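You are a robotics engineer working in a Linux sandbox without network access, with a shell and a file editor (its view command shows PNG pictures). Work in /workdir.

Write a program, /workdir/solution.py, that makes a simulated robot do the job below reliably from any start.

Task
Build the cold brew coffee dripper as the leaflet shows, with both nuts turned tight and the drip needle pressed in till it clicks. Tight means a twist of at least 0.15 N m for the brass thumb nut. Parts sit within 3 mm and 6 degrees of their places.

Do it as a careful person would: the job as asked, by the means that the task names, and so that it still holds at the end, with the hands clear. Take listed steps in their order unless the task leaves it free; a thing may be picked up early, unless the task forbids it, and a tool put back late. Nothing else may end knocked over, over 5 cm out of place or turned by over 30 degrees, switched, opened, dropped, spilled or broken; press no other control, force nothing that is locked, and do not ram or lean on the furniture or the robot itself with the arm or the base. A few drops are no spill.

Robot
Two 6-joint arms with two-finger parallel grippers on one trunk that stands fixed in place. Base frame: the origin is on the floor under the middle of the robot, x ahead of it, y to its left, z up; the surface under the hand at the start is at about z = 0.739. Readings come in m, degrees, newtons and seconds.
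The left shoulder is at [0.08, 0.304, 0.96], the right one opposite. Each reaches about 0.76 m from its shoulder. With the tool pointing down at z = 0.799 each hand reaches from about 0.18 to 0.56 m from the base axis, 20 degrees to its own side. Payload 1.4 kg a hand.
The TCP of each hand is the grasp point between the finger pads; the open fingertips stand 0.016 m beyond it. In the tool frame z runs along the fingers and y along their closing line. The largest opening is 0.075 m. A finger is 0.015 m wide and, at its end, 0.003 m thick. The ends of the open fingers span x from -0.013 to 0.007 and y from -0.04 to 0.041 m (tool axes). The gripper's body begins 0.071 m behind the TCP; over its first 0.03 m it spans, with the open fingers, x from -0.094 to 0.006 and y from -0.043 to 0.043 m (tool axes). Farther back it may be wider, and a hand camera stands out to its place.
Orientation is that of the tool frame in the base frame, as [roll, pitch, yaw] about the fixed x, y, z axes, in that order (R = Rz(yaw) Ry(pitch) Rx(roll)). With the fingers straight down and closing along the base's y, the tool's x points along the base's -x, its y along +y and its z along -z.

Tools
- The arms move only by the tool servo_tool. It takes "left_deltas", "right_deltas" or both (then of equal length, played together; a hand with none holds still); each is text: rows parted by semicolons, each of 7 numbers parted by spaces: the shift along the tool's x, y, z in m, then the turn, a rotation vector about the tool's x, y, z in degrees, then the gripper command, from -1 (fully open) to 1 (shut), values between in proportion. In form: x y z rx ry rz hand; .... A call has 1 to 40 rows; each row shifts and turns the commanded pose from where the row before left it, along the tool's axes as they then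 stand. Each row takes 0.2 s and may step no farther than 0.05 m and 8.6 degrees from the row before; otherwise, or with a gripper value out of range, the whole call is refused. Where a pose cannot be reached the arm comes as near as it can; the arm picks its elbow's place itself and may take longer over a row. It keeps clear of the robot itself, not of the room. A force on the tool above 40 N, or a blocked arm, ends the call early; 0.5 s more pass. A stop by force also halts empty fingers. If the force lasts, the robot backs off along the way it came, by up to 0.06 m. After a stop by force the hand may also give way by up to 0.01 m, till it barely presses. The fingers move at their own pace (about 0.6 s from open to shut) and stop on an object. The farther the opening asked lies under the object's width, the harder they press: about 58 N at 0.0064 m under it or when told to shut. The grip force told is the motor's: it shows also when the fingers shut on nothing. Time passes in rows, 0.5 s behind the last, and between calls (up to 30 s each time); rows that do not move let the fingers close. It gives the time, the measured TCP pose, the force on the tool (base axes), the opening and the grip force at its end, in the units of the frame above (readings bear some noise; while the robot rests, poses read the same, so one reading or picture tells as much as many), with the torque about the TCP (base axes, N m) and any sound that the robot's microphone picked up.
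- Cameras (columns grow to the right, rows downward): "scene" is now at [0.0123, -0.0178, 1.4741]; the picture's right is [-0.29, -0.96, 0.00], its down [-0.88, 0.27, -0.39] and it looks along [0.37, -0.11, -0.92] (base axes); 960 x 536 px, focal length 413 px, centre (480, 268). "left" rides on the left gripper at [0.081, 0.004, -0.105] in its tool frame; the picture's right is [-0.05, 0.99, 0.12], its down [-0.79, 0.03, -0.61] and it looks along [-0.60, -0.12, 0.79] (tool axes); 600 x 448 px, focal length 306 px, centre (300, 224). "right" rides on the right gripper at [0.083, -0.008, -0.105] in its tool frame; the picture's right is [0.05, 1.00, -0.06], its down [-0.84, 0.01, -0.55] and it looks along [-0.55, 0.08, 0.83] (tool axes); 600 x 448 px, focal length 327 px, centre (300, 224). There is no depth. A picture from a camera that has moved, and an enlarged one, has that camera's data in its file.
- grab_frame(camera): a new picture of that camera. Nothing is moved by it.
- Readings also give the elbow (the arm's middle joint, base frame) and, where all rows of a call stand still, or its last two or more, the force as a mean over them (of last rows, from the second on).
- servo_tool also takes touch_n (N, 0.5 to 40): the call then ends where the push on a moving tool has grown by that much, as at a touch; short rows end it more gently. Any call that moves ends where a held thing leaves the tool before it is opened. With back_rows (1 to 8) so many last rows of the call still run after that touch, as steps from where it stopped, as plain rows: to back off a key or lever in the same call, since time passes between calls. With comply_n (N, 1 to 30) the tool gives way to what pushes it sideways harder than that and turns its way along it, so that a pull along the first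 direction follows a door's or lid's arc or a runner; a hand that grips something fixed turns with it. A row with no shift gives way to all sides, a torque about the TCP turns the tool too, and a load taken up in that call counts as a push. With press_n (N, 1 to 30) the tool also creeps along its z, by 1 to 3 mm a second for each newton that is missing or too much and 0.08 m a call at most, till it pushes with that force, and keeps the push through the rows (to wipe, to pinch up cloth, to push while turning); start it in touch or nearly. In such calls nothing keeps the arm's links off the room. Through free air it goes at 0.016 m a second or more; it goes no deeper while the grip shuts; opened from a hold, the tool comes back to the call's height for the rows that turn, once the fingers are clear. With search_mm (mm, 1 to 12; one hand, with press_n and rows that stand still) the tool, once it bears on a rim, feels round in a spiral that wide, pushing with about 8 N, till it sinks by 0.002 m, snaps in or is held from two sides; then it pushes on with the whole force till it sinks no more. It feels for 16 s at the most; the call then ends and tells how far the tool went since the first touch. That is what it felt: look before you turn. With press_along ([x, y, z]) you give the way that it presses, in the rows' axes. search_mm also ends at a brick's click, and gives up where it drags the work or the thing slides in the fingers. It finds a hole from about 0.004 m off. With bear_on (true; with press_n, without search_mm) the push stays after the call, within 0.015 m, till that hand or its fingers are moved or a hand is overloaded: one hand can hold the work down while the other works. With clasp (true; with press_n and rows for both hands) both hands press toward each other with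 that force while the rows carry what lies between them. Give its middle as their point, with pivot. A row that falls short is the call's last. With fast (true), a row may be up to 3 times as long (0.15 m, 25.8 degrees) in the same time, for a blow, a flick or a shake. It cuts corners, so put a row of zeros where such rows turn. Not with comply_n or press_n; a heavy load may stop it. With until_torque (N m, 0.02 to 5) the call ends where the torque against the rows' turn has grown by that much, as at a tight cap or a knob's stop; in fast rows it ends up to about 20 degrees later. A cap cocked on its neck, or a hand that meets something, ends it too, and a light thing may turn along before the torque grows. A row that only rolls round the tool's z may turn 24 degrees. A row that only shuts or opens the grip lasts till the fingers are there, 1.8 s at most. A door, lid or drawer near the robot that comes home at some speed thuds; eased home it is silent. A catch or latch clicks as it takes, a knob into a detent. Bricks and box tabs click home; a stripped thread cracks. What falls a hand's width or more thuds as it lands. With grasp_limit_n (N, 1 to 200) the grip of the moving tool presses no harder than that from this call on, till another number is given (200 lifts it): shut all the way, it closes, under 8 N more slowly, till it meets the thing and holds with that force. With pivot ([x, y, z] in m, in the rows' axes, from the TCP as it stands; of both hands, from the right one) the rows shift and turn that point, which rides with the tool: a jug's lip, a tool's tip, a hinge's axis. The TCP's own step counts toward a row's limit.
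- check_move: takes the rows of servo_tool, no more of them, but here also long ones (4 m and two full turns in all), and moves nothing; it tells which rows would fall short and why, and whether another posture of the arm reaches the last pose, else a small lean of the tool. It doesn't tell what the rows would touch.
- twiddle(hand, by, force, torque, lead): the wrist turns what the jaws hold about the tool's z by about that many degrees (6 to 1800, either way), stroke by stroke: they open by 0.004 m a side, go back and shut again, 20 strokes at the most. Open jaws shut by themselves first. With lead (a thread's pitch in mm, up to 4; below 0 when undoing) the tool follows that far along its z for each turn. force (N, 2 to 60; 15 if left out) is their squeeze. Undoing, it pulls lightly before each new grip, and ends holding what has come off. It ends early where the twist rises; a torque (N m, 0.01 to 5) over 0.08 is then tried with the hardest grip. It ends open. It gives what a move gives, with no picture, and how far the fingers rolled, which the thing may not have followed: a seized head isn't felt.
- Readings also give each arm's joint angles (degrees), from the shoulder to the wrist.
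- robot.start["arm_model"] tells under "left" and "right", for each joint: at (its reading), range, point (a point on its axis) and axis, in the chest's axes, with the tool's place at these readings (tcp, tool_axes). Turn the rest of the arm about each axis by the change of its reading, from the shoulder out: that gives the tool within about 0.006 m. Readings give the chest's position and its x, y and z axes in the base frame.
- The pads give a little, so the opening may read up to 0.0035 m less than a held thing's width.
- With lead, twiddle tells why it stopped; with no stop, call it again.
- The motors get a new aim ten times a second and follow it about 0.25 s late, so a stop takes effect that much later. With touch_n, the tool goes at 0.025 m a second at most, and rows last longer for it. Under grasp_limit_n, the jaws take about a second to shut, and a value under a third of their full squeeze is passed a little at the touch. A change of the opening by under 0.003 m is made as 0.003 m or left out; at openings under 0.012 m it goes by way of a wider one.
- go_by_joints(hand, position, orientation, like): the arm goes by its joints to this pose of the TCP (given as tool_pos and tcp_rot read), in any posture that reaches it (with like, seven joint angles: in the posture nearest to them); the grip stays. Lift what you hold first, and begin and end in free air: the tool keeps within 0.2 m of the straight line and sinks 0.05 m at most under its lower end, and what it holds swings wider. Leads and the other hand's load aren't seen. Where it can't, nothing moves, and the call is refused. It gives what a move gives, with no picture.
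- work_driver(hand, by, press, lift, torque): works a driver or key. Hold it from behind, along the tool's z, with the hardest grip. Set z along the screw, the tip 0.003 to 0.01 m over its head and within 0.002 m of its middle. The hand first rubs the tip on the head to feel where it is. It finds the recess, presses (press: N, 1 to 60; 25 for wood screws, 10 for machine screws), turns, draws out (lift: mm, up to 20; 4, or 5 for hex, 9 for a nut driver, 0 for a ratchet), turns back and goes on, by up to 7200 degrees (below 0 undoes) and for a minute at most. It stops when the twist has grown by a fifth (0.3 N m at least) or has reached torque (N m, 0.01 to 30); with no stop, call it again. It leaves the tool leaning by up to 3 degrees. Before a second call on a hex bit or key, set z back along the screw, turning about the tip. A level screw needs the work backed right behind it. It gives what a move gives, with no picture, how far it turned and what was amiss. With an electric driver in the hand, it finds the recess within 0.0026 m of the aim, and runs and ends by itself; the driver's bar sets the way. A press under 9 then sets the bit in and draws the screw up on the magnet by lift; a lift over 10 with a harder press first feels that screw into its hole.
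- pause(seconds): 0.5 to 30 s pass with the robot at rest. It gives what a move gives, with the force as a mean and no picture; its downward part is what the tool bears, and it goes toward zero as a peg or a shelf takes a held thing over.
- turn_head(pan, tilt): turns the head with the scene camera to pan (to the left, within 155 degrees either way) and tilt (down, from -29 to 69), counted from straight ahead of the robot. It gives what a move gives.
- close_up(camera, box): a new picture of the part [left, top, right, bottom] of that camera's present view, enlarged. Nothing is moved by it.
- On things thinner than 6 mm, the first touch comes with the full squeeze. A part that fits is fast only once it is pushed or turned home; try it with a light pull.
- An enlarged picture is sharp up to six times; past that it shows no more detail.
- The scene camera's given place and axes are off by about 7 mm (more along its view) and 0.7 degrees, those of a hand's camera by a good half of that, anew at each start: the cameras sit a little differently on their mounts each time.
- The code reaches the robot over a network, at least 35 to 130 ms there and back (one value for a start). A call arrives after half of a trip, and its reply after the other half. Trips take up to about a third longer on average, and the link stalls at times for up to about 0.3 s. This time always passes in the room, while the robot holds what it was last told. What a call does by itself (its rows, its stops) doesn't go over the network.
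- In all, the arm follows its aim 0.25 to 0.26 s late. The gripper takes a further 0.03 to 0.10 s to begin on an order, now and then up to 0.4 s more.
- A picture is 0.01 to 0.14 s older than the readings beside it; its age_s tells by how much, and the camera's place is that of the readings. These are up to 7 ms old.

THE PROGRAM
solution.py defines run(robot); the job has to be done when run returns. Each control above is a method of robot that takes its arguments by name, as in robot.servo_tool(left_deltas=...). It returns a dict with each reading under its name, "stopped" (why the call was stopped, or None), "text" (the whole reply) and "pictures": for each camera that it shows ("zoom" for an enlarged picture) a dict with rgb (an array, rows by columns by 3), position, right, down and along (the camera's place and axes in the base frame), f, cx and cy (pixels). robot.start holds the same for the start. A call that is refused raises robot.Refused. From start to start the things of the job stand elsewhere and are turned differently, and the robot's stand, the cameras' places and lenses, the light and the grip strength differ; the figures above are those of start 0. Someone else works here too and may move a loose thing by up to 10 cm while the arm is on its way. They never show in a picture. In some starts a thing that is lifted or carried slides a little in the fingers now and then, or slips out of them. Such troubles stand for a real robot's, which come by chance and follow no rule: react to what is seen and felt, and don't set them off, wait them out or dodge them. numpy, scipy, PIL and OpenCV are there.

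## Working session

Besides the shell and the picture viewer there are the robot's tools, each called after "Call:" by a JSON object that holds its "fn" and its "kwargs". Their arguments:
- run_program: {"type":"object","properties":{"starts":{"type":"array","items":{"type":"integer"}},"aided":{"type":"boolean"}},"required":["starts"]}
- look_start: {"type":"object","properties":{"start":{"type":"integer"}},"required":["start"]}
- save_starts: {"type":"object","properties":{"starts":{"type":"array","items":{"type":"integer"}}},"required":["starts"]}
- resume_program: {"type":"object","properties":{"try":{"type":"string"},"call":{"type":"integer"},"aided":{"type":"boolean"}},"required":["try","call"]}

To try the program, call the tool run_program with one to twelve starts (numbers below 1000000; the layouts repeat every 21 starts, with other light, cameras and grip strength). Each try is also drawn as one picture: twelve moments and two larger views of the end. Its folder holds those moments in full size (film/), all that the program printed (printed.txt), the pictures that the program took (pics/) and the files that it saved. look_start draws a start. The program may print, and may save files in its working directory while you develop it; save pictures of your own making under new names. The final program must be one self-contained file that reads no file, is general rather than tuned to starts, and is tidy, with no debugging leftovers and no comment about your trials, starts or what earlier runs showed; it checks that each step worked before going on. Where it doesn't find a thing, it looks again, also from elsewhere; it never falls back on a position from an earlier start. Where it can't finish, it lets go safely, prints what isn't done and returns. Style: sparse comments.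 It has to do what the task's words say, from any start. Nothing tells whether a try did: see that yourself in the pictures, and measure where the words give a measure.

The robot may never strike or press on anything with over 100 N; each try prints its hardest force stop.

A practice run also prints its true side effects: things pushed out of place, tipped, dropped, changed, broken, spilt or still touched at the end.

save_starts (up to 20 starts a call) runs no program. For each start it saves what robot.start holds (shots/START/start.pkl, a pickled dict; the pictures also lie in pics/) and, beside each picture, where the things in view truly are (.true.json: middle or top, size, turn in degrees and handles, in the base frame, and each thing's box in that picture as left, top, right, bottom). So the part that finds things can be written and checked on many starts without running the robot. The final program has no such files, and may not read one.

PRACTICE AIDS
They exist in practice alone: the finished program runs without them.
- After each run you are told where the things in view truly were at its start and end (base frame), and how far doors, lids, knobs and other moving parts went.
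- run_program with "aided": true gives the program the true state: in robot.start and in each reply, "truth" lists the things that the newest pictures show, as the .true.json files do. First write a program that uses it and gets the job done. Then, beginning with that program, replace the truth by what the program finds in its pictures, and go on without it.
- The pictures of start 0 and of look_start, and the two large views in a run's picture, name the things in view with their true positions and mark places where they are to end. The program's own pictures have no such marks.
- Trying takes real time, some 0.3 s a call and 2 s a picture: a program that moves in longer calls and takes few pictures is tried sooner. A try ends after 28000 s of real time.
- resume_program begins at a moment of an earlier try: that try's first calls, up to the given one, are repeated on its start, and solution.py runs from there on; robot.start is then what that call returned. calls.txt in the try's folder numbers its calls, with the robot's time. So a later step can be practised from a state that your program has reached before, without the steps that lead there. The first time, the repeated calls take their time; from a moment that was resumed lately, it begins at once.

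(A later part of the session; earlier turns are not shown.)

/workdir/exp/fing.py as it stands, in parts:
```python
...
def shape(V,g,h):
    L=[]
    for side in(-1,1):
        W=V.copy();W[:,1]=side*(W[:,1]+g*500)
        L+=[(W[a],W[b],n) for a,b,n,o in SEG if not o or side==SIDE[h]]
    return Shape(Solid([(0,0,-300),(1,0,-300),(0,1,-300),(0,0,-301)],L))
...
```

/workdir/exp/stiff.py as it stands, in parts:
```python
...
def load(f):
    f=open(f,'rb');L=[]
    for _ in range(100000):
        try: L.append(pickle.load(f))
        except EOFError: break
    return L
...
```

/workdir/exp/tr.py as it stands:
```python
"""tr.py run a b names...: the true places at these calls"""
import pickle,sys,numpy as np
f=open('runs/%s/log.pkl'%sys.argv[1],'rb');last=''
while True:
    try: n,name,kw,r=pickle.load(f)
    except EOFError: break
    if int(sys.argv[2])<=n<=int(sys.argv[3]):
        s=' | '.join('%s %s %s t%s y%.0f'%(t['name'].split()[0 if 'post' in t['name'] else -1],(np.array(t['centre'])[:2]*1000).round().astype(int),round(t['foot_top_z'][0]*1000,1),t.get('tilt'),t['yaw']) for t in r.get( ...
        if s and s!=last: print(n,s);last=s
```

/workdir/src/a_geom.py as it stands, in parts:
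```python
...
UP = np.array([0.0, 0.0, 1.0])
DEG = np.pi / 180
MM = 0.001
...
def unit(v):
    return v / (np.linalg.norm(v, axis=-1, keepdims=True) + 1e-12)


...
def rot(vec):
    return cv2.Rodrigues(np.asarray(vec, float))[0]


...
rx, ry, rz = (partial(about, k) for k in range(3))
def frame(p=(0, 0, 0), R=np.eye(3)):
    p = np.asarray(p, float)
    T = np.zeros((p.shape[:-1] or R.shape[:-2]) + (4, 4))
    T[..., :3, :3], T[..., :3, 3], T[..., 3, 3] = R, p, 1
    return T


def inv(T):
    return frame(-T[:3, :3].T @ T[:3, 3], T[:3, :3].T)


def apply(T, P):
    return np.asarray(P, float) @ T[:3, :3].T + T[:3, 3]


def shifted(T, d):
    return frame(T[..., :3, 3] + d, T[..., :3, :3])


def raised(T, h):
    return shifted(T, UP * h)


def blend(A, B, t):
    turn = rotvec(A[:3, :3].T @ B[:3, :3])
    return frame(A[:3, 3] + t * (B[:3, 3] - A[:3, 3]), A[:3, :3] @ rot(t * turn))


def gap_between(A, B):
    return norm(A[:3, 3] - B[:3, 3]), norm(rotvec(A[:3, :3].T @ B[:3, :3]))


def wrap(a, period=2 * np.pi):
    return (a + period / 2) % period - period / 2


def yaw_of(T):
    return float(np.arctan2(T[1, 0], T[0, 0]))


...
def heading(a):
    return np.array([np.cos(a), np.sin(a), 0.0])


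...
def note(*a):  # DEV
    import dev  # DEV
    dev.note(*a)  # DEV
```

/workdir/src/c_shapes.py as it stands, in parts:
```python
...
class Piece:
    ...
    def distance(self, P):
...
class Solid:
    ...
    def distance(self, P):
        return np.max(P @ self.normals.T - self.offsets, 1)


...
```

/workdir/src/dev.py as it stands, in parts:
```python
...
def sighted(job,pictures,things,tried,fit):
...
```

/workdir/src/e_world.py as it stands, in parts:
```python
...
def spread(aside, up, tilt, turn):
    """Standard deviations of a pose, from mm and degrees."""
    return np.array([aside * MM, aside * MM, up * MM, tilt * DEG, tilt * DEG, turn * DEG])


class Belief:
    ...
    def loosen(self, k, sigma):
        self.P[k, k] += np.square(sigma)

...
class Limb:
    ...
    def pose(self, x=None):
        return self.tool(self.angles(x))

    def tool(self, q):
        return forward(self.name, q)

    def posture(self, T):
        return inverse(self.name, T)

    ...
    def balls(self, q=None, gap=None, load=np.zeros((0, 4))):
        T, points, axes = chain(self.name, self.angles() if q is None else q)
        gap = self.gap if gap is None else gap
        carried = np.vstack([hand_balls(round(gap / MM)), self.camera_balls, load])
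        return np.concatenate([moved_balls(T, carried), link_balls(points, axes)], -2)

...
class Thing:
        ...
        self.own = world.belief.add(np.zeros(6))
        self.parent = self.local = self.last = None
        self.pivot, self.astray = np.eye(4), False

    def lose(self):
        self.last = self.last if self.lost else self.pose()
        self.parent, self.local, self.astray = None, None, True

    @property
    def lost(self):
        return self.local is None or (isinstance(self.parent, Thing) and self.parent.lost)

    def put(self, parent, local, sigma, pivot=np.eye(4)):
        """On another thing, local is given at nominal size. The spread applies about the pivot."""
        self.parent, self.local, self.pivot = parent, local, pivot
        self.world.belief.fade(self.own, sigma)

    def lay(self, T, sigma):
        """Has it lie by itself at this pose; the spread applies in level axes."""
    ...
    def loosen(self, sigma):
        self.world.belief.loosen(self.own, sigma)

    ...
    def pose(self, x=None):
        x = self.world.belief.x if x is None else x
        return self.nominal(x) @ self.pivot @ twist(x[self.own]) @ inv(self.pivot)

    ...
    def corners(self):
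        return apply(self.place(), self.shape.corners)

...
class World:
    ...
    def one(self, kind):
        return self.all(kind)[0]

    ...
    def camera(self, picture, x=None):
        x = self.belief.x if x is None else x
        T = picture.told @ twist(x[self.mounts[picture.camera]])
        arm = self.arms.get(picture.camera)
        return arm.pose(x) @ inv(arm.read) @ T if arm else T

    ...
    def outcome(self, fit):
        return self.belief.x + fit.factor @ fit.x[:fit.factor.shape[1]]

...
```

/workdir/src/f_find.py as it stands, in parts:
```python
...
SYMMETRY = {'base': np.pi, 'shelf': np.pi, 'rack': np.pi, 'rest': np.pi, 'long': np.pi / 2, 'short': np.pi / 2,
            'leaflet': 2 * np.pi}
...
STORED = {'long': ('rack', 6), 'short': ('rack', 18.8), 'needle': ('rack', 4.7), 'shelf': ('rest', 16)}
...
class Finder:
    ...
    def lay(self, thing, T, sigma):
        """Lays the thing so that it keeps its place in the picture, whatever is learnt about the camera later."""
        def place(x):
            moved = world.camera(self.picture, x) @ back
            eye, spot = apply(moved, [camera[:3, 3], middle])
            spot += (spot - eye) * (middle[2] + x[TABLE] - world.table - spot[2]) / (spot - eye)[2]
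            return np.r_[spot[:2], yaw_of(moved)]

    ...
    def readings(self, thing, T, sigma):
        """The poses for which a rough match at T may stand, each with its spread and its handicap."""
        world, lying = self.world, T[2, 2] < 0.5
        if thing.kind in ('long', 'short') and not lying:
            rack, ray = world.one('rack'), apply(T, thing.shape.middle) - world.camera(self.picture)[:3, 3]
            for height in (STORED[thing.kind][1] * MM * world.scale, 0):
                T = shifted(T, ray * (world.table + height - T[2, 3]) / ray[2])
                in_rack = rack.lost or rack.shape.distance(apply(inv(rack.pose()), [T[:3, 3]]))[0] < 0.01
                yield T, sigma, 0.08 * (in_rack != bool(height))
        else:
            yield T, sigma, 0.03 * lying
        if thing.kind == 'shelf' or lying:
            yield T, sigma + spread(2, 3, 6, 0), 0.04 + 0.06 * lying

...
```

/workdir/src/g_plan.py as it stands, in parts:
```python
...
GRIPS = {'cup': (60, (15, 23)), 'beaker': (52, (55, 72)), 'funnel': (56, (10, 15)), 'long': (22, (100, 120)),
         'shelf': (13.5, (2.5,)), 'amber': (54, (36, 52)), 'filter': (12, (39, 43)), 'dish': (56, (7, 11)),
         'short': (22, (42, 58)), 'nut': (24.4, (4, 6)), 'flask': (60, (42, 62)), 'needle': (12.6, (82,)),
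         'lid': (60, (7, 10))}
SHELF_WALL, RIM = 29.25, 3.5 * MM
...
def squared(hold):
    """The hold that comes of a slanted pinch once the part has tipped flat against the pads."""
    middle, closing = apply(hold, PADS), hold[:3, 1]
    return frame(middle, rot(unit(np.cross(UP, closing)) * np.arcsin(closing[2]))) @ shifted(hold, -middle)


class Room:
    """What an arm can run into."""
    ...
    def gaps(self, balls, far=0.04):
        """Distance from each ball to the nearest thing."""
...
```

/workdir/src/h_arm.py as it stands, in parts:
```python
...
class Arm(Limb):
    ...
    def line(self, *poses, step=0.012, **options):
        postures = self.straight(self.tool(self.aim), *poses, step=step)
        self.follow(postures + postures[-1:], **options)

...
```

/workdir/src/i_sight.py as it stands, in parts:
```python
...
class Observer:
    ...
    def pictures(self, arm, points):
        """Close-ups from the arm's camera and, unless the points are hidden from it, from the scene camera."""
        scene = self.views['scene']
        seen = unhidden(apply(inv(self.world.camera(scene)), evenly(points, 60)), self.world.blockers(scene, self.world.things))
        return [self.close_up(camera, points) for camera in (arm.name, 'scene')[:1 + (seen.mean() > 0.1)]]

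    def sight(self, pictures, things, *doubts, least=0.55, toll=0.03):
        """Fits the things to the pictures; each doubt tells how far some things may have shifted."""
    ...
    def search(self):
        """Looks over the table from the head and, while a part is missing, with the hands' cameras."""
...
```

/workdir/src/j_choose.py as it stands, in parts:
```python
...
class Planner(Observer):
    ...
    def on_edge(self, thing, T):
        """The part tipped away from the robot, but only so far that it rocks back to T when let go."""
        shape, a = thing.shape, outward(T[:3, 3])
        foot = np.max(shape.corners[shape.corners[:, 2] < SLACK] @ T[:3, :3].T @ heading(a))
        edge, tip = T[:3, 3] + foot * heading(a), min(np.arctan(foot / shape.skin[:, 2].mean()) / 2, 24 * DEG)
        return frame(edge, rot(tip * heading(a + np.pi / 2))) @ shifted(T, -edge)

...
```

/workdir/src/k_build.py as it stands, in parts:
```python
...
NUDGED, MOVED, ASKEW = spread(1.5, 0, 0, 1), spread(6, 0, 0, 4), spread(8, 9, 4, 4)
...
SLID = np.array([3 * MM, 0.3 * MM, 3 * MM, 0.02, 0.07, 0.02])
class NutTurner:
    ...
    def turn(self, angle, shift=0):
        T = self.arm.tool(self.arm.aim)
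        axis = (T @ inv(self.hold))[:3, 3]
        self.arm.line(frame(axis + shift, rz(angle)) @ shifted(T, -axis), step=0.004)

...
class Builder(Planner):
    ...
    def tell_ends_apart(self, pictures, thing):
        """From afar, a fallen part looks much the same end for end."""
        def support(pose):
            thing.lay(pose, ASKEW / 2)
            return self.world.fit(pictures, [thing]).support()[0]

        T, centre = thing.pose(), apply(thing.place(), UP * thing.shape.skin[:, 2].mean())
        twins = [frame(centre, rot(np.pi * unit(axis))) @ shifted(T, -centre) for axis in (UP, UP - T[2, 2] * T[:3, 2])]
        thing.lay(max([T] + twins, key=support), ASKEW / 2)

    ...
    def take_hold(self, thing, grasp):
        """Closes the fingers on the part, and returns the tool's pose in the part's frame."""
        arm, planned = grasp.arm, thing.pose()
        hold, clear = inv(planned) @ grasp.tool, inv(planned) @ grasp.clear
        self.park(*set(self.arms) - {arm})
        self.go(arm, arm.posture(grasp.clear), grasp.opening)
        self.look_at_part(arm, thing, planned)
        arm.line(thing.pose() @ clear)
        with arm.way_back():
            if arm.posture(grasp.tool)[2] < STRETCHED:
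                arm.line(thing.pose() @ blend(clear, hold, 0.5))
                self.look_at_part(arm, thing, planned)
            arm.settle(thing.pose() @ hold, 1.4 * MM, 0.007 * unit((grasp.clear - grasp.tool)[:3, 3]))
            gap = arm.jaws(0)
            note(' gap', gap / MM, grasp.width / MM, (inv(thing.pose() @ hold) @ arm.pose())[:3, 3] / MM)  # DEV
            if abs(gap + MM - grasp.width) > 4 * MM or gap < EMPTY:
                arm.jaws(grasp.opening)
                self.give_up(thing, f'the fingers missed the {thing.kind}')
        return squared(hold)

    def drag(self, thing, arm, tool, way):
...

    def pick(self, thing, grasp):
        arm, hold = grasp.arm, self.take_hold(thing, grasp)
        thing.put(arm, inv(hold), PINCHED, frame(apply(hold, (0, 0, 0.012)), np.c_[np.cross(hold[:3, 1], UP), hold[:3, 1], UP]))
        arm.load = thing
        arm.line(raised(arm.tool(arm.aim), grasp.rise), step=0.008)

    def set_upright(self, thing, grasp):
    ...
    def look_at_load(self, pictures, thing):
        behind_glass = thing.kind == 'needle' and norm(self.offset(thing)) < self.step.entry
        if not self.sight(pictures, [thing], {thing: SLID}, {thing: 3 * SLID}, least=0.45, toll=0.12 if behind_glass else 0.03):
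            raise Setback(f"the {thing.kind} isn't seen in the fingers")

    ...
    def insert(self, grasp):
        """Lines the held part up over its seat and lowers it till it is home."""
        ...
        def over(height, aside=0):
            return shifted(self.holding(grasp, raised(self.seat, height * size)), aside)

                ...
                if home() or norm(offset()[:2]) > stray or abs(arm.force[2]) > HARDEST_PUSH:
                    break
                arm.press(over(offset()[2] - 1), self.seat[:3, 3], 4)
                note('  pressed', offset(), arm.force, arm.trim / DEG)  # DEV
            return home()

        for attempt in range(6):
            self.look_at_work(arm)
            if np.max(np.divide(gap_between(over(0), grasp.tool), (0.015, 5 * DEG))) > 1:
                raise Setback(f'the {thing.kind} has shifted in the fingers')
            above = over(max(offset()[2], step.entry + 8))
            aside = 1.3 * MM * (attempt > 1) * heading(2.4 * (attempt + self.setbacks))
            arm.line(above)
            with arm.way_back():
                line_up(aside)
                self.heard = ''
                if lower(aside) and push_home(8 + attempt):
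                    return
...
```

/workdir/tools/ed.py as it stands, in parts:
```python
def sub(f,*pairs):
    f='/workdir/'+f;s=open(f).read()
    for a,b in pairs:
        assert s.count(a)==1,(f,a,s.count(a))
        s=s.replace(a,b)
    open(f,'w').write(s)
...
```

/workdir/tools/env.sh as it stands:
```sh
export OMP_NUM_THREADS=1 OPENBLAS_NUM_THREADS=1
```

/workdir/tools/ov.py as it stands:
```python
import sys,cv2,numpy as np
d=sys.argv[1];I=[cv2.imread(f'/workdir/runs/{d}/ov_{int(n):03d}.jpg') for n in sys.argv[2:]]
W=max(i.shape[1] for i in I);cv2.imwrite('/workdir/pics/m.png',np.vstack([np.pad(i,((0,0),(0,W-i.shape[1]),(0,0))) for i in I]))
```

```bash
cd /workdir && cat > exp/t.py <<'E'
import glob,re,sys,pickle,numpy as np
np.set_printoptions(precision=1,suppress=True)
for f in sorted(glob.glob('runs/0*/say.txt')):
    if int(f[5:8])<33: continue
    k=None;C={}
    for l in open(f):
        m=re.search(r'== (checkpoint|final) (\d+)',l)
        if m: k=int(m[2]);s=l.split()[5]
        m=re.search(r'^(\d+)/.*(lined up) \[([^\]]*)\]',l)
        if m and k in(12,13): C[int(m[1])]=np.array(m[3].split(),float),s
    if not C: continue
    g=open(f[:-7]+'log.pkl','rb');T=[];E=[]
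    while True:
        try: n,name,kw,r=pickle.load(g)
        except EOFError: break
        if name=='servo_tool': T=r.get('truth') or []
        if n in C and T:
            S=[t for t in T if 'short' in t['name']];N=[t for t in T if 'nut' in t['name']];sc=[t for t in T if 'base' in t['name']][0]['size'][0]/.2
            for t in N:
                for p in S:
                    d=np.r_[np.subtract(t['centre'],p['centre'])[:2],t['foot_top_z'][0]-p['foot_top_z'][1]]*1000/sc+(0,0,4)
                    if np.hypot(*d[:2])<8 and d[2]>3: E.append(d-C[n][0])
    if E: print(f[5:-8],sc,C[max(C)][1],len(E),np.mean(E,0),np.std(E,0))
E
python exp/t.py; python exp/tr.py 043_start444 366 396 nut short;  . tools/env.sh; python tools/ov.py 043_start444 132 163 > /dev/null
```

```text
033_start220 0.9299999999999999 0.9346 2 [-0.   0.4 -1.2] [0.4 0.4 0. ]
033_start226 1.0199999999999998 1.0174 2 [ 0.8 -0.4 -0.7] [0.1 0.2 0. ]
034_start223 0.955 0.9504 2 [ 1.4 -0.1 -1. ] [0.  0.1 0.1]
034_start224 1.025 1.0194 2 [ 1.2 -0.3 -1.1] [0.1 0.1 0.2]
034_start229 0.9299999999999999 0.9275 2 [ 0.6 -0.4 -0.4] [0.1 0.  0.4]
038_start319 0.955 0.9523 2 [ 0.1  0.3 -1.6] [0.1 0.2 0. ]
038_start323 1.0699999999999998 1.0647 2 [ 0.2 -0.4 -1.2] [0.  0.2 0. ]
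040_start211 1.0799999999999998 1.0731 2 [ 0.5  0.4 -2.1] [0.2 0.1 0.1]
040_start320 0.9349999999999999 0.9359 2 [ 0.4 -0.2 -1. ] [0.1 0.2 0.2]
040_start321 1.055 1.0509 3 [ 0.6 -0.2 -1.5] [0.4 0.4 0.4]
040_start323 1.0699999999999998 1.0656 3 [ 0.2 -0.1 -1.7] [0.2 0.2 0.3]
041_start420 0.9349999999999999 0.9308 2 [ 0.2  0.4 -1.7] [0.8 0.4 0.2]
041_start423 0.9349999999999999 0.9305 2 [ 0.2 -0.1 -2. ] [0.6 0.2 0.1]
043_start444 0.9349999999999999 0.9319 4 [ 0.3 -0.3 -1.3] [0.3 0.2 0.6]
366 short [425 292] 885.0 t0 y171 | short [404 159] 885.0 t0 y81 | nut [403 158] 972.0 t1 y22
367 short [425 292] 885.0 t0 y171 | short [404 159] 885.0 t0 y81 | nut [405 158] 972.0 t4 y22
370 short [425 292] 885.0 t0 y171 | short [404 159] 885.0 t0 y81 | nut [404 159] 973.0 t5 y23
372 short [425 292] 885.0 t0 y171 | short [404 159] 885.0 t0 y81 | nut [405 159] 973.0 t5 y23
373 short [425 292] 885.0 t0 y171 | short [404 159] 885.0 t0 y81 | nut [405 159] 968.0 t5 y23
374 short [425 292] 885.0 t0 y171 | short [404 159] 885.0 t0 y81 | nut [405 159] 967.0 t5 y23
375 short [425 292] 885.0 t0 y171 | short [404 159] 885.0 t0 y81 | nut [405 159] 974.0 t5 y23
378 short [425 292] 885.0 t0 y171 | short [404 159] 885.0 t0 y81 | nut [403 159] 981.0 t1 y23
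381 short [425 292] 885.0 t0 y171 | short [404 159] 885.0 t0 y81 | nut [403 159] 981.0 t1 y22
382 short [425 292] 885.0 t0 y171 | short [404 159] 885.0 t0 y81 | nut [403 159] 981.0 t1 y23
384 short [425 292] 885.0 t0 y171 | short [404 159] 885.0 t0 y81 | nut [404 160] 981.0 t6 y25
387 short [425 292] 885.0 t0 y171 | short [404 159] 885.0 t0 y81 | nut [404 160] 980.0 t6 y25
388 short [425 292] 885.0 t0 y171 | short [404 159] 885.0 t0 y81 | nut [404 159] 971.0 t6 y25
391 short [425 292] 885.0 t0 y171 | short [404 159] 885.0 t0 y82 | nut [404 159] 965.0 t5 y25
392 short [426 292] 885.0 t0 y170 | short [405 158] 885.0 t1 y81 | nut [406 158] 966.0 t1 y24
393 short [425 292] 885.0 t0 y171 | short [404 159] 885.0 t0 y81 | nut [404 159] 966.0 t0 y24
```

View /workdir/pics/m.png

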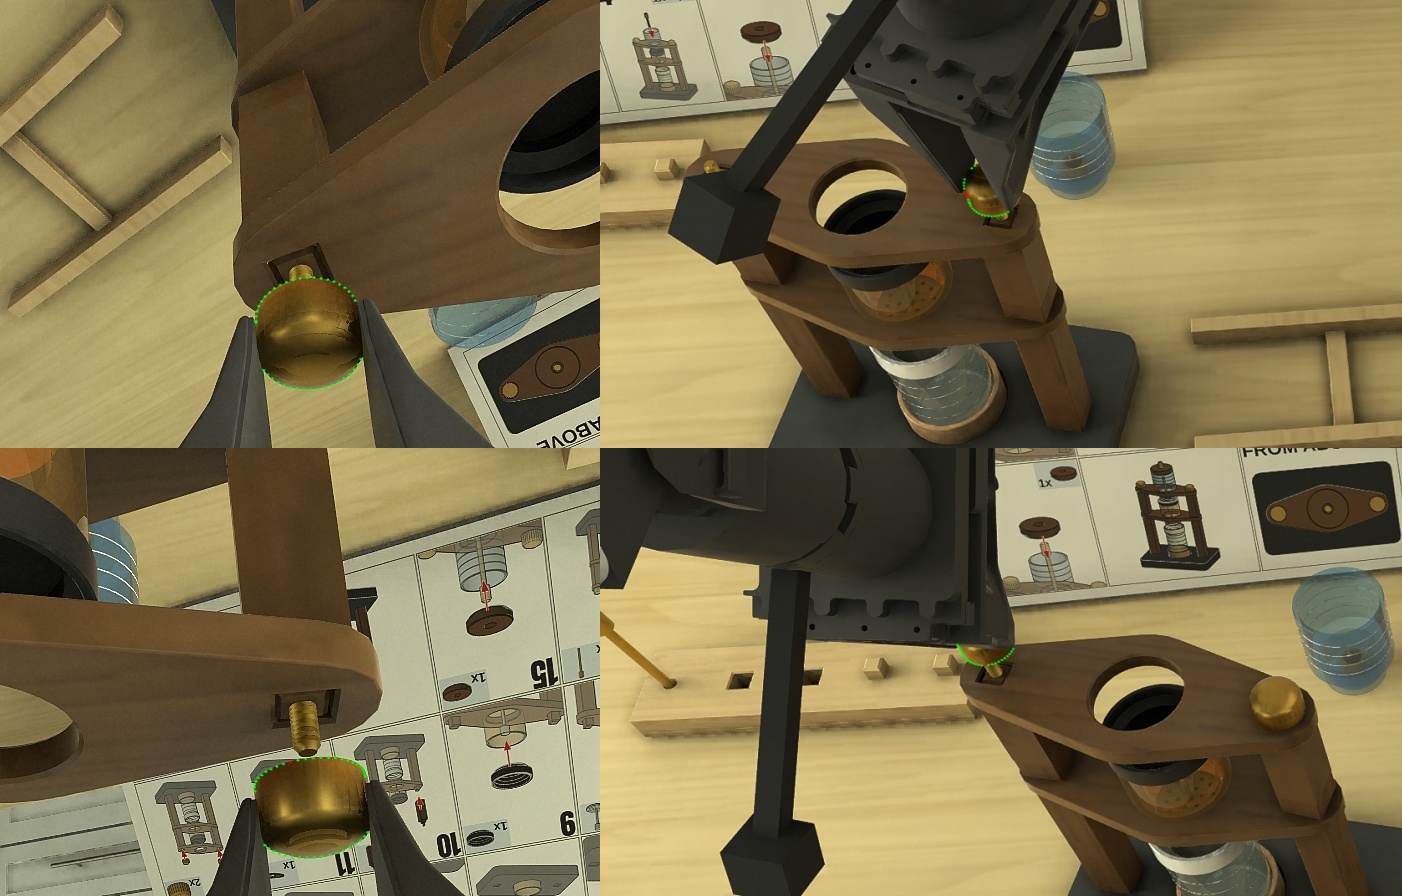

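```bash
cd /workdir && cat exp/res.py; ls runs/043_start4*/state*| tr '\n' ' '; python - <<'E'
import sys; sys.path.insert(0,'tools')
from ed import *
sub('src/a_geom.py',
("def blend(A, B, t):",'''def swung(T, R, pivot):
    return frame(pivot, R) @ shifted(T, -pivot)


def blend(A, B, t):'''))
sub('src/g_plan.py',
("return frame(middle, rot(unit(np.cross(UP, closing)) * np.arcsin(closing[2]))) @ shifted(hold, -middle)","return swung(hold, rot(unit(np.cross(UP, closing)) * np.arcsin(closing[2])), middle)"),
("'dish': (56, (7, 11))","'dish': (56, (9, 12))"),("'lid': (60, (7, 10))","'lid': (60, (9, 11))"))
sub('src/j_choose.py',
("return frame(edge, rot(tip * heading(a + np.pi / 2))) @ shifted(T, -edge)","return swung(T, rot(tip * heading(a + np.pi / 2)), edge)"))
sub('src/f_find.py',
("""        if thing.kind in ('long', 'short') and not lying:
            rack, ray = world.one('rack'), apply(T, thing.shape.middle) - world.camera(self.picture)[:3, 3]
            for height in (STORED[thing.kind][1] * MM * world.scale, 0):
                T = shifted(T, ray * (world.table + height - T[2, 3]) / ray[2])
                in_rack = rack.lost or rack.shape.distance(apply(inv(rack.pose()), [T[:3, 3]]))[0] < 0.01
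                yield T, sigma, 0.08 * (in_rack != bool(height))
""","""        if thing.kind in ('long', 'short'):
            rack, ray = world.one('rack'), apply(T, thing.shape.middle) - world.camera(self.picture)[:3, 3]
            for height in (rack.shape.height if lying else STORED[thing.kind][1] * MM, 0):
                foot = apply(T, thing.shape.corners * world.scale)[:, 2].min()
                T = shifted(T, ray * (world.table + height * world.scale - foot) / ray[2])
                racked = not lying if rack.lost else rack.is_under(apply(T, thing.shape.middle))
                yield T, sigma, 0.08 * (racked != bool(height)) + 0.03 * lying
"""))
sub('src/e_world.py',
("""    @property
    def entries(self):
        return np.r_[self.own,""","""    def is_under(self, p):
        return self.shape.distance(apply(inv(self.pose()), [p]) * (1, 1, 0))[0] < 5 * MM

    @property
    def entries(self):
        return np.r_[self.own,"""))
sub('src/k_build.py',
("self.arm.line(frame(axis + shift, rz(angle)) @ shifted(T, -axis), step=0.004)","self.arm.line(shifted(swung(T, rz(angle), axis), shift), step=0.004)"),
("[frame(centre, rot(np.pi * unit(axis))) @ shifted(T, -centre) for axis","[swung(T, rot(np.pi * unit(axis)), centre) for axis"),
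("""            note(' gap', gap / MM, grasp.width / MM, (inv(thing.pose() @ hold) @ arm.pose())[:3, 3] / MM)  # DEV
""","""            miss = (inv(thing.pose() @ hold) @ arm.pose())[:3, 3]
            note(' gap', gap / MM, grasp.width / MM, miss / MM)  # DEV
"""),
("        return squared(hold)\n","        return squared(hold @ frame(miss * (1, 0, 1)))\n"),
("""    def pick(self, thing, grasp):
        arm, hold = grasp.arm, self.take_hold(thing, grasp)
""","""    def draw_out(self, arm, rack, rise):
        \"\"\"A part that binds takes the light rack along, so it is set square to the rack first and rocked if need be.\"\"\"
        thing, flat, top = arm.load, rack.pose(), rack.corners[:, 2].max()
        foot, askew = thing.position, wrap(yaw_of(flat) - yaw_of(thing.pose()), np.pi / 2)
        start = swung(arm.tool(arm.aim), rz(0.7 * askew * (thing.kind in SYMMETRY)), foot)
        import dev; first = arm.tool(arm.aim) if getattr(dev, 'NOALIGN', 0) else start  # DEV
        for rock in np.arange(4) * 1.5 * DEG:
            keep, start = start, start if rock else first  # DEV
            way = [raised(swung(start, rot(rock * heading(2 * k)), foot), rise * k / 8) for k in range(6 * bool(rock))]
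            arm.line(start, *way, raised(start, rise), step=0.005)
            start = keep  # DEV
            rack.loosen(spread(3, 6, 4, 2))
            fit = self.world.fit(self.pictures(arm, rack.corners), [rack])
            lift = apply(rack.place(self.world.outcome(fit)), rack.shape.corners)[:, 2].max() - top
            dev.sighted(self, [p for p, _ in fit.views], [rack], [(0,)], fit); note('  rack lifted', lift / MM, askew / DEG, self.world.outcome(fit)[rack.own] / spread(1, 1, 1, 1))  # DEV
            rack.lay(flat, NUDGED)
            if lift < 7 * MM or fit.support()[0] < 0.5:
                return

    def pick(self, thing, grasp):
        arm, hold, rack = grasp.arm, self.take_hold(thing, grasp), self.world.one('rack')
"""),
("""        arm.line(raised(arm.tool(arm.aim), grasp.rise), step=0.008)
""","""        if not (rack.lost or thing.fallen) and rack.is_under(thing.middle):
            self.draw_out(arm, rack, grasp.rise)
        else:
            arm.line(raised(arm.tool(arm.aim), grasp.rise), step=0.008)
"""),
("""        if not self.sight(pictures, [thing], {thing: SLID}, {thing: 3 * SLID}, least""","""        slid = SLID * np.repeat((1, 0.15 if thing.kind == 'nut' else 1), 3)
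        if not self.sight(pictures, [thing], {thing: slid}, {thing: 3 * slid}, least"""),
("""            if np.max(np.divide(gap_between(over(0), grasp.tool), (0.015, 5 * DEG))) > 1:
""","""            too_deep = Room(self.world, arm).gaps(arm.balls(arm.posture(over(2)))[:FINGER_BALLS]).min() < 0
            if too_deep or np.max(np.divide(gap_between(over(0), grasp.tool), (0.015, 5 * DEG))) > 1:
"""))
E
```

```text
import sys; sys.path.insert(0,'/workdir/src')
from k_build import *
import dev, traceback
def resume(robot,f,n=None):
    robot=dev.Rec(robot);job=dev.restore('/workdir/runs/'+f+'.pkl',robot)
    if n:
        robot.n=n
        for a in job.arms: a.take_readings(robot.start);a.opening=a.gap
        for a in job.arms: a.stay()
    return job
def steps(job,count):
    try:
        for _ in range(count): job.do_step()
        job.stand_back();dev.final(job)
    except Exception: note(traceback.format_exc());print(traceback.format_exc()[-600:])
runs/043_start444/state_122.pkl runs/043_start444/state_153.pkl runs/043_start444/state_179.pkl runs/043_start444/state_201.pkl runs/043_start444/state_231.pkl runs/043_start444/state_258.pkl runs/043_start444/state_279.pkl runs/043_start444/state_29.pkl runs/043_start444/state_301.pkl runs/043_start444/state_327.pkl runs/043_start444/state_351.pkl runs/043_start444/state_471.pkl runs/043_start444/state_53.pkl runs/043_start444/state_655.pkl runs/043_start444/state_680.pkl runs/043_start444/state_707.pkl runs/043_start444/state_80.pkl runs/043_start450/state_103.pkl runs/043_start450/state_160.pkl runs/043_start450/state_186.pkl runs/043_start450/state_212.pkl runs/043_start450/state_269.pkl runs/043_start450/state_29.pkl runs/043_start450/state_297.pkl runs/043_start450/state_321.pkl runs/043_start450/state_341.pkl runs/043_start450/state_51.pkl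 runs/043_start450/state_80.pkl 
```

```bash
cd /workdir && wc -l src/*.py && cat tools/env.sh && cat exp/main.py && cat exp/res.py && cat src/dev.py
```

```text
   111 src/a_geom.py
    67 src/b_kin.py
    77 src/c_body.py
   284 src/c_shapes.py
   220 src/d_fit.py
    82 src/dev.py
   353 src/e_world.py
   349 src/f_find.py
   210 src/g_plan.py
   156 src/h_arm.py
   157 src/i_sight.py
   257 src/j_choose.py
   515 src/k_build.py
  2838 total
export OMP_NUM_THREADS=1 OPENBLAS_NUM_THREADS=1
import sys; sys.path.insert(0,'/workdir/src')
import k_build, dev, traceback
dev.LIMIT=5400
def run(robot):
    try: k_build.run(robot)
    except dev.Done: pass
    except Exception: dev.note(traceback.format_exc());print(traceback.format_exc()[-600:])
import sys; sys.path.insert(0,'/workdir/src')
from k_build import *
import dev, traceback
def resume(robot,f,n=None):
    robot=dev.Rec(robot);job=dev.restore('/workdir/runs/'+f+'.pkl',robot)
    if n:
        robot.n=n
        for a in job.arms: a.take_readings(robot.start);a.opening=a.gap
        for a in job.arms: a.stay()
    return job
def steps(job,count):
    try:
        for _ in range(count): job.do_step()
        job.stand_back();dev.final(job)
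    except Exception: note(traceback.format_exc());print(traceback.format_exc()[-600:])
import sys, time, os, pickle, re, numpy as np, cv2
np.set_printoptions(precision=2,suppress=True,linewidth=220)
TIME={};LIMIT=3000;BEAT=time.time();OUT=None;REC=None;N=0;STOP=99;T0=time.time()
def note(*a):
    global OUT
    if OUT is None: OUT=open('say.txt','w')
    print('%d/%.0f/%.0f'%(REC.n,REC.t,time.time()-T0) if REC else '',*[('%.3g'%x if isinstance(x,float) else re.sub(r'\[ +','[',re.sub(' +',' ',str(x))) if isinstance(x,np.ndarray) else x) for x in a],file=OUT,flush=True)
class Done(BaseException): pass
def watchdog():
    import faulthandler
    while time.time()-BEAT<240 and time.time()-T0<LIMIT: time.sleep(2)
    faulthandler.dump_traceback(open('hang.txt','w'));os._exit(3)
class Rec:
    def __init__(s, robot):
        global REC
        s._r=robot; s.start=robot.start; s.Refused=robot.Refused; s.n=0; s.t=robot.start.get('time_s',0); s.f=open('log.pkl','wb'); s.last=robot.start;REC=s;s.truth={}
        s._put('start',{},robot.start)
        import threading;threading.Thread(target=watchdog,daemon=True).start()
    def _put(s,name,kw,r):
        global BEAT;BEAT=time.time()
        d={k:v for k,v in r.items() if k!='pictures'};d['real']=time.time()-T0;d['took']=dict(TIME)
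        d['pictures']={c:{k:v for k,v in p.items() if k!='rgb'} for c,p in r['pictures'].items()}
        pickle.dump((s.n,name,kw,d),s.f); s.f.flush()
        if r.get('truth'): s.truth=r['truth']
    def __getattr__(s,name):
        def call(**kw):
            t0=time.time();r=getattr(s._r,name)(**kw);TIME[name]=TIME.get(name,0)+time.time()-t0;s.n+=1; s._put(name,kw,r);s.t=r.get('time_s',s.t)
            if 'left_tool_pos' in r: s.last=r
            if r.get('stopped'): note('STOP',r['stopped'][:110])
            for l in r['text'].splitlines():
                if re.search('sound|heard|click|thud|crack',l): note('SOUND',l[:150])
            return r
        return call
def sighted(job,pictures,things,tried,fit):
    global N
    w=job.world;x=w.outcome(fit);t=things[0];N+=1
    arm=w.arms.get(pictures[0].camera)
    from a_geom import inv,apply
    rel=lambda x: t.pose(x)[:3,3]-(arm.pose(x)[:3,3] if arm else 0)
    note('    sight#%d'%N,','.join(t.kind for t in things),' '.join('%.2f'%r[0] for r in tried),' '.join('%.2f/%d'%fit.support(view=v) for v in range(len(pictures))),'z2 %.0f'%(fit.x@fit.x),'d',(rel(x)-rel(w.belief.x))*1000)
    ims=[]
    for v,p in enumerate(pictures):
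        im=p.rgb.copy()
        for tr in fit.traces:
            if tr.view==v:
                for u,s in zip(tr.uv,tr.support): cv2.circle(im,tuple((u*8).round().astype(int).tolist()),6,(0,255,0) if s>.4 else (255,0,0),-1,cv2.LINE_AA,3)
        ims.append(cv2.resize(im,None,fx=448/im.shape[0],fy=448/im.shape[0],interpolation=cv2.INTER_AREA))
    os.makedirs('ov',exist_ok=True);cv2.imwrite('ov_%03d.jpg'%N,np.hstack(ims)[...,::-1])
def checkpoint(job):
    r=job.robot;job.robot=None
    for v in job.views.values():
        for k in ('tones','hues','pyramid'): v.__dict__.pop(k,None)
    import gzip
    keep={k:v.rgb for k,v in job.views.items()};raw=job.raw;job.raw=None
    for v in job.views.values(): v.rgb=None
    pickle.dump(job,gzip.open('state_%d.pkl'%REC.n,'wb',1));job.robot=r;job.raw=raw
    for k,v in job.views.items(): v.rgb=keep[k]
    note('== checkpoint',len(job.built),'s %.4f table %.4f real %.0f'%(job.world.scale,job.world.table,time.time()-T0),'cpu %.0f'%time.process_time(),{k:round(v) for k,v in TIME.items()})
    truth(job)
    if len(job.built)>=STOP: raise Done
def truth(job):
    T=REC.truth if REC else [];b=[t for t in T if 'base' in t['name']]
    if b:
        b=b[0];s=b['size'][0]/.2;a=np.radians(b['yaw']);R=np.array([[np.cos(a),np.sin(a)],[-np.sin(a),np.cos(a)]])
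        note('   truth s %.3f'%s,b['centre'],b['yaw'],*['%s %s %s t%.0f%s;'%(t['name'].split()[-1],(d*1000/s).round(),((np.array(t['foot_top_z'])-b['foot_top_z'][0])*1000/s).round(1),t.get('tilt',0),' y%.0f'%((t['yaw']-b['yaw']+45)%90-45) if 'post' in t['name'] or 'shelf' in t['name'] else '') for t in T[::-1] if t is not b and np.all(np.abs(d:=R@(np.array(t['centre'])-b['centre'])[:2])<(.1,.06))])
def restore(f,robot=None):
    import gzip
    job=pickle.load(gzip.open(f,'rb'));job.robot=robot
    from c_shapes import SHAPES
    for t in job.world.things: t.shape=SHAPES[t.kind]
    for a in job.world.arms.values(): a.levers=a.levers_at(a.q)
    import j_choose;job.tower=j_choose.Tower(job.base)
    if REC: REC.n=int(f.split('_')[-1][:-4])
    return job
def final(job):
    note('== final',len(job.built),'real %.0f'%(time.time()-T0),'cpu %.0f'%time.process_time(),{k:round(v) for k,v in TIME.items()})
    if REC and not job.base.lost:
        import numpy as np
        p=job.close_up('scene',np.vstack([t.corners for t in [job.base]+job.built]));cv2.imwrite('final.jpg',p.rgb[...,::-1]);truth(job)

def setback(job):
    if REC and job.setbacks>=7: final(job);raise Done
```

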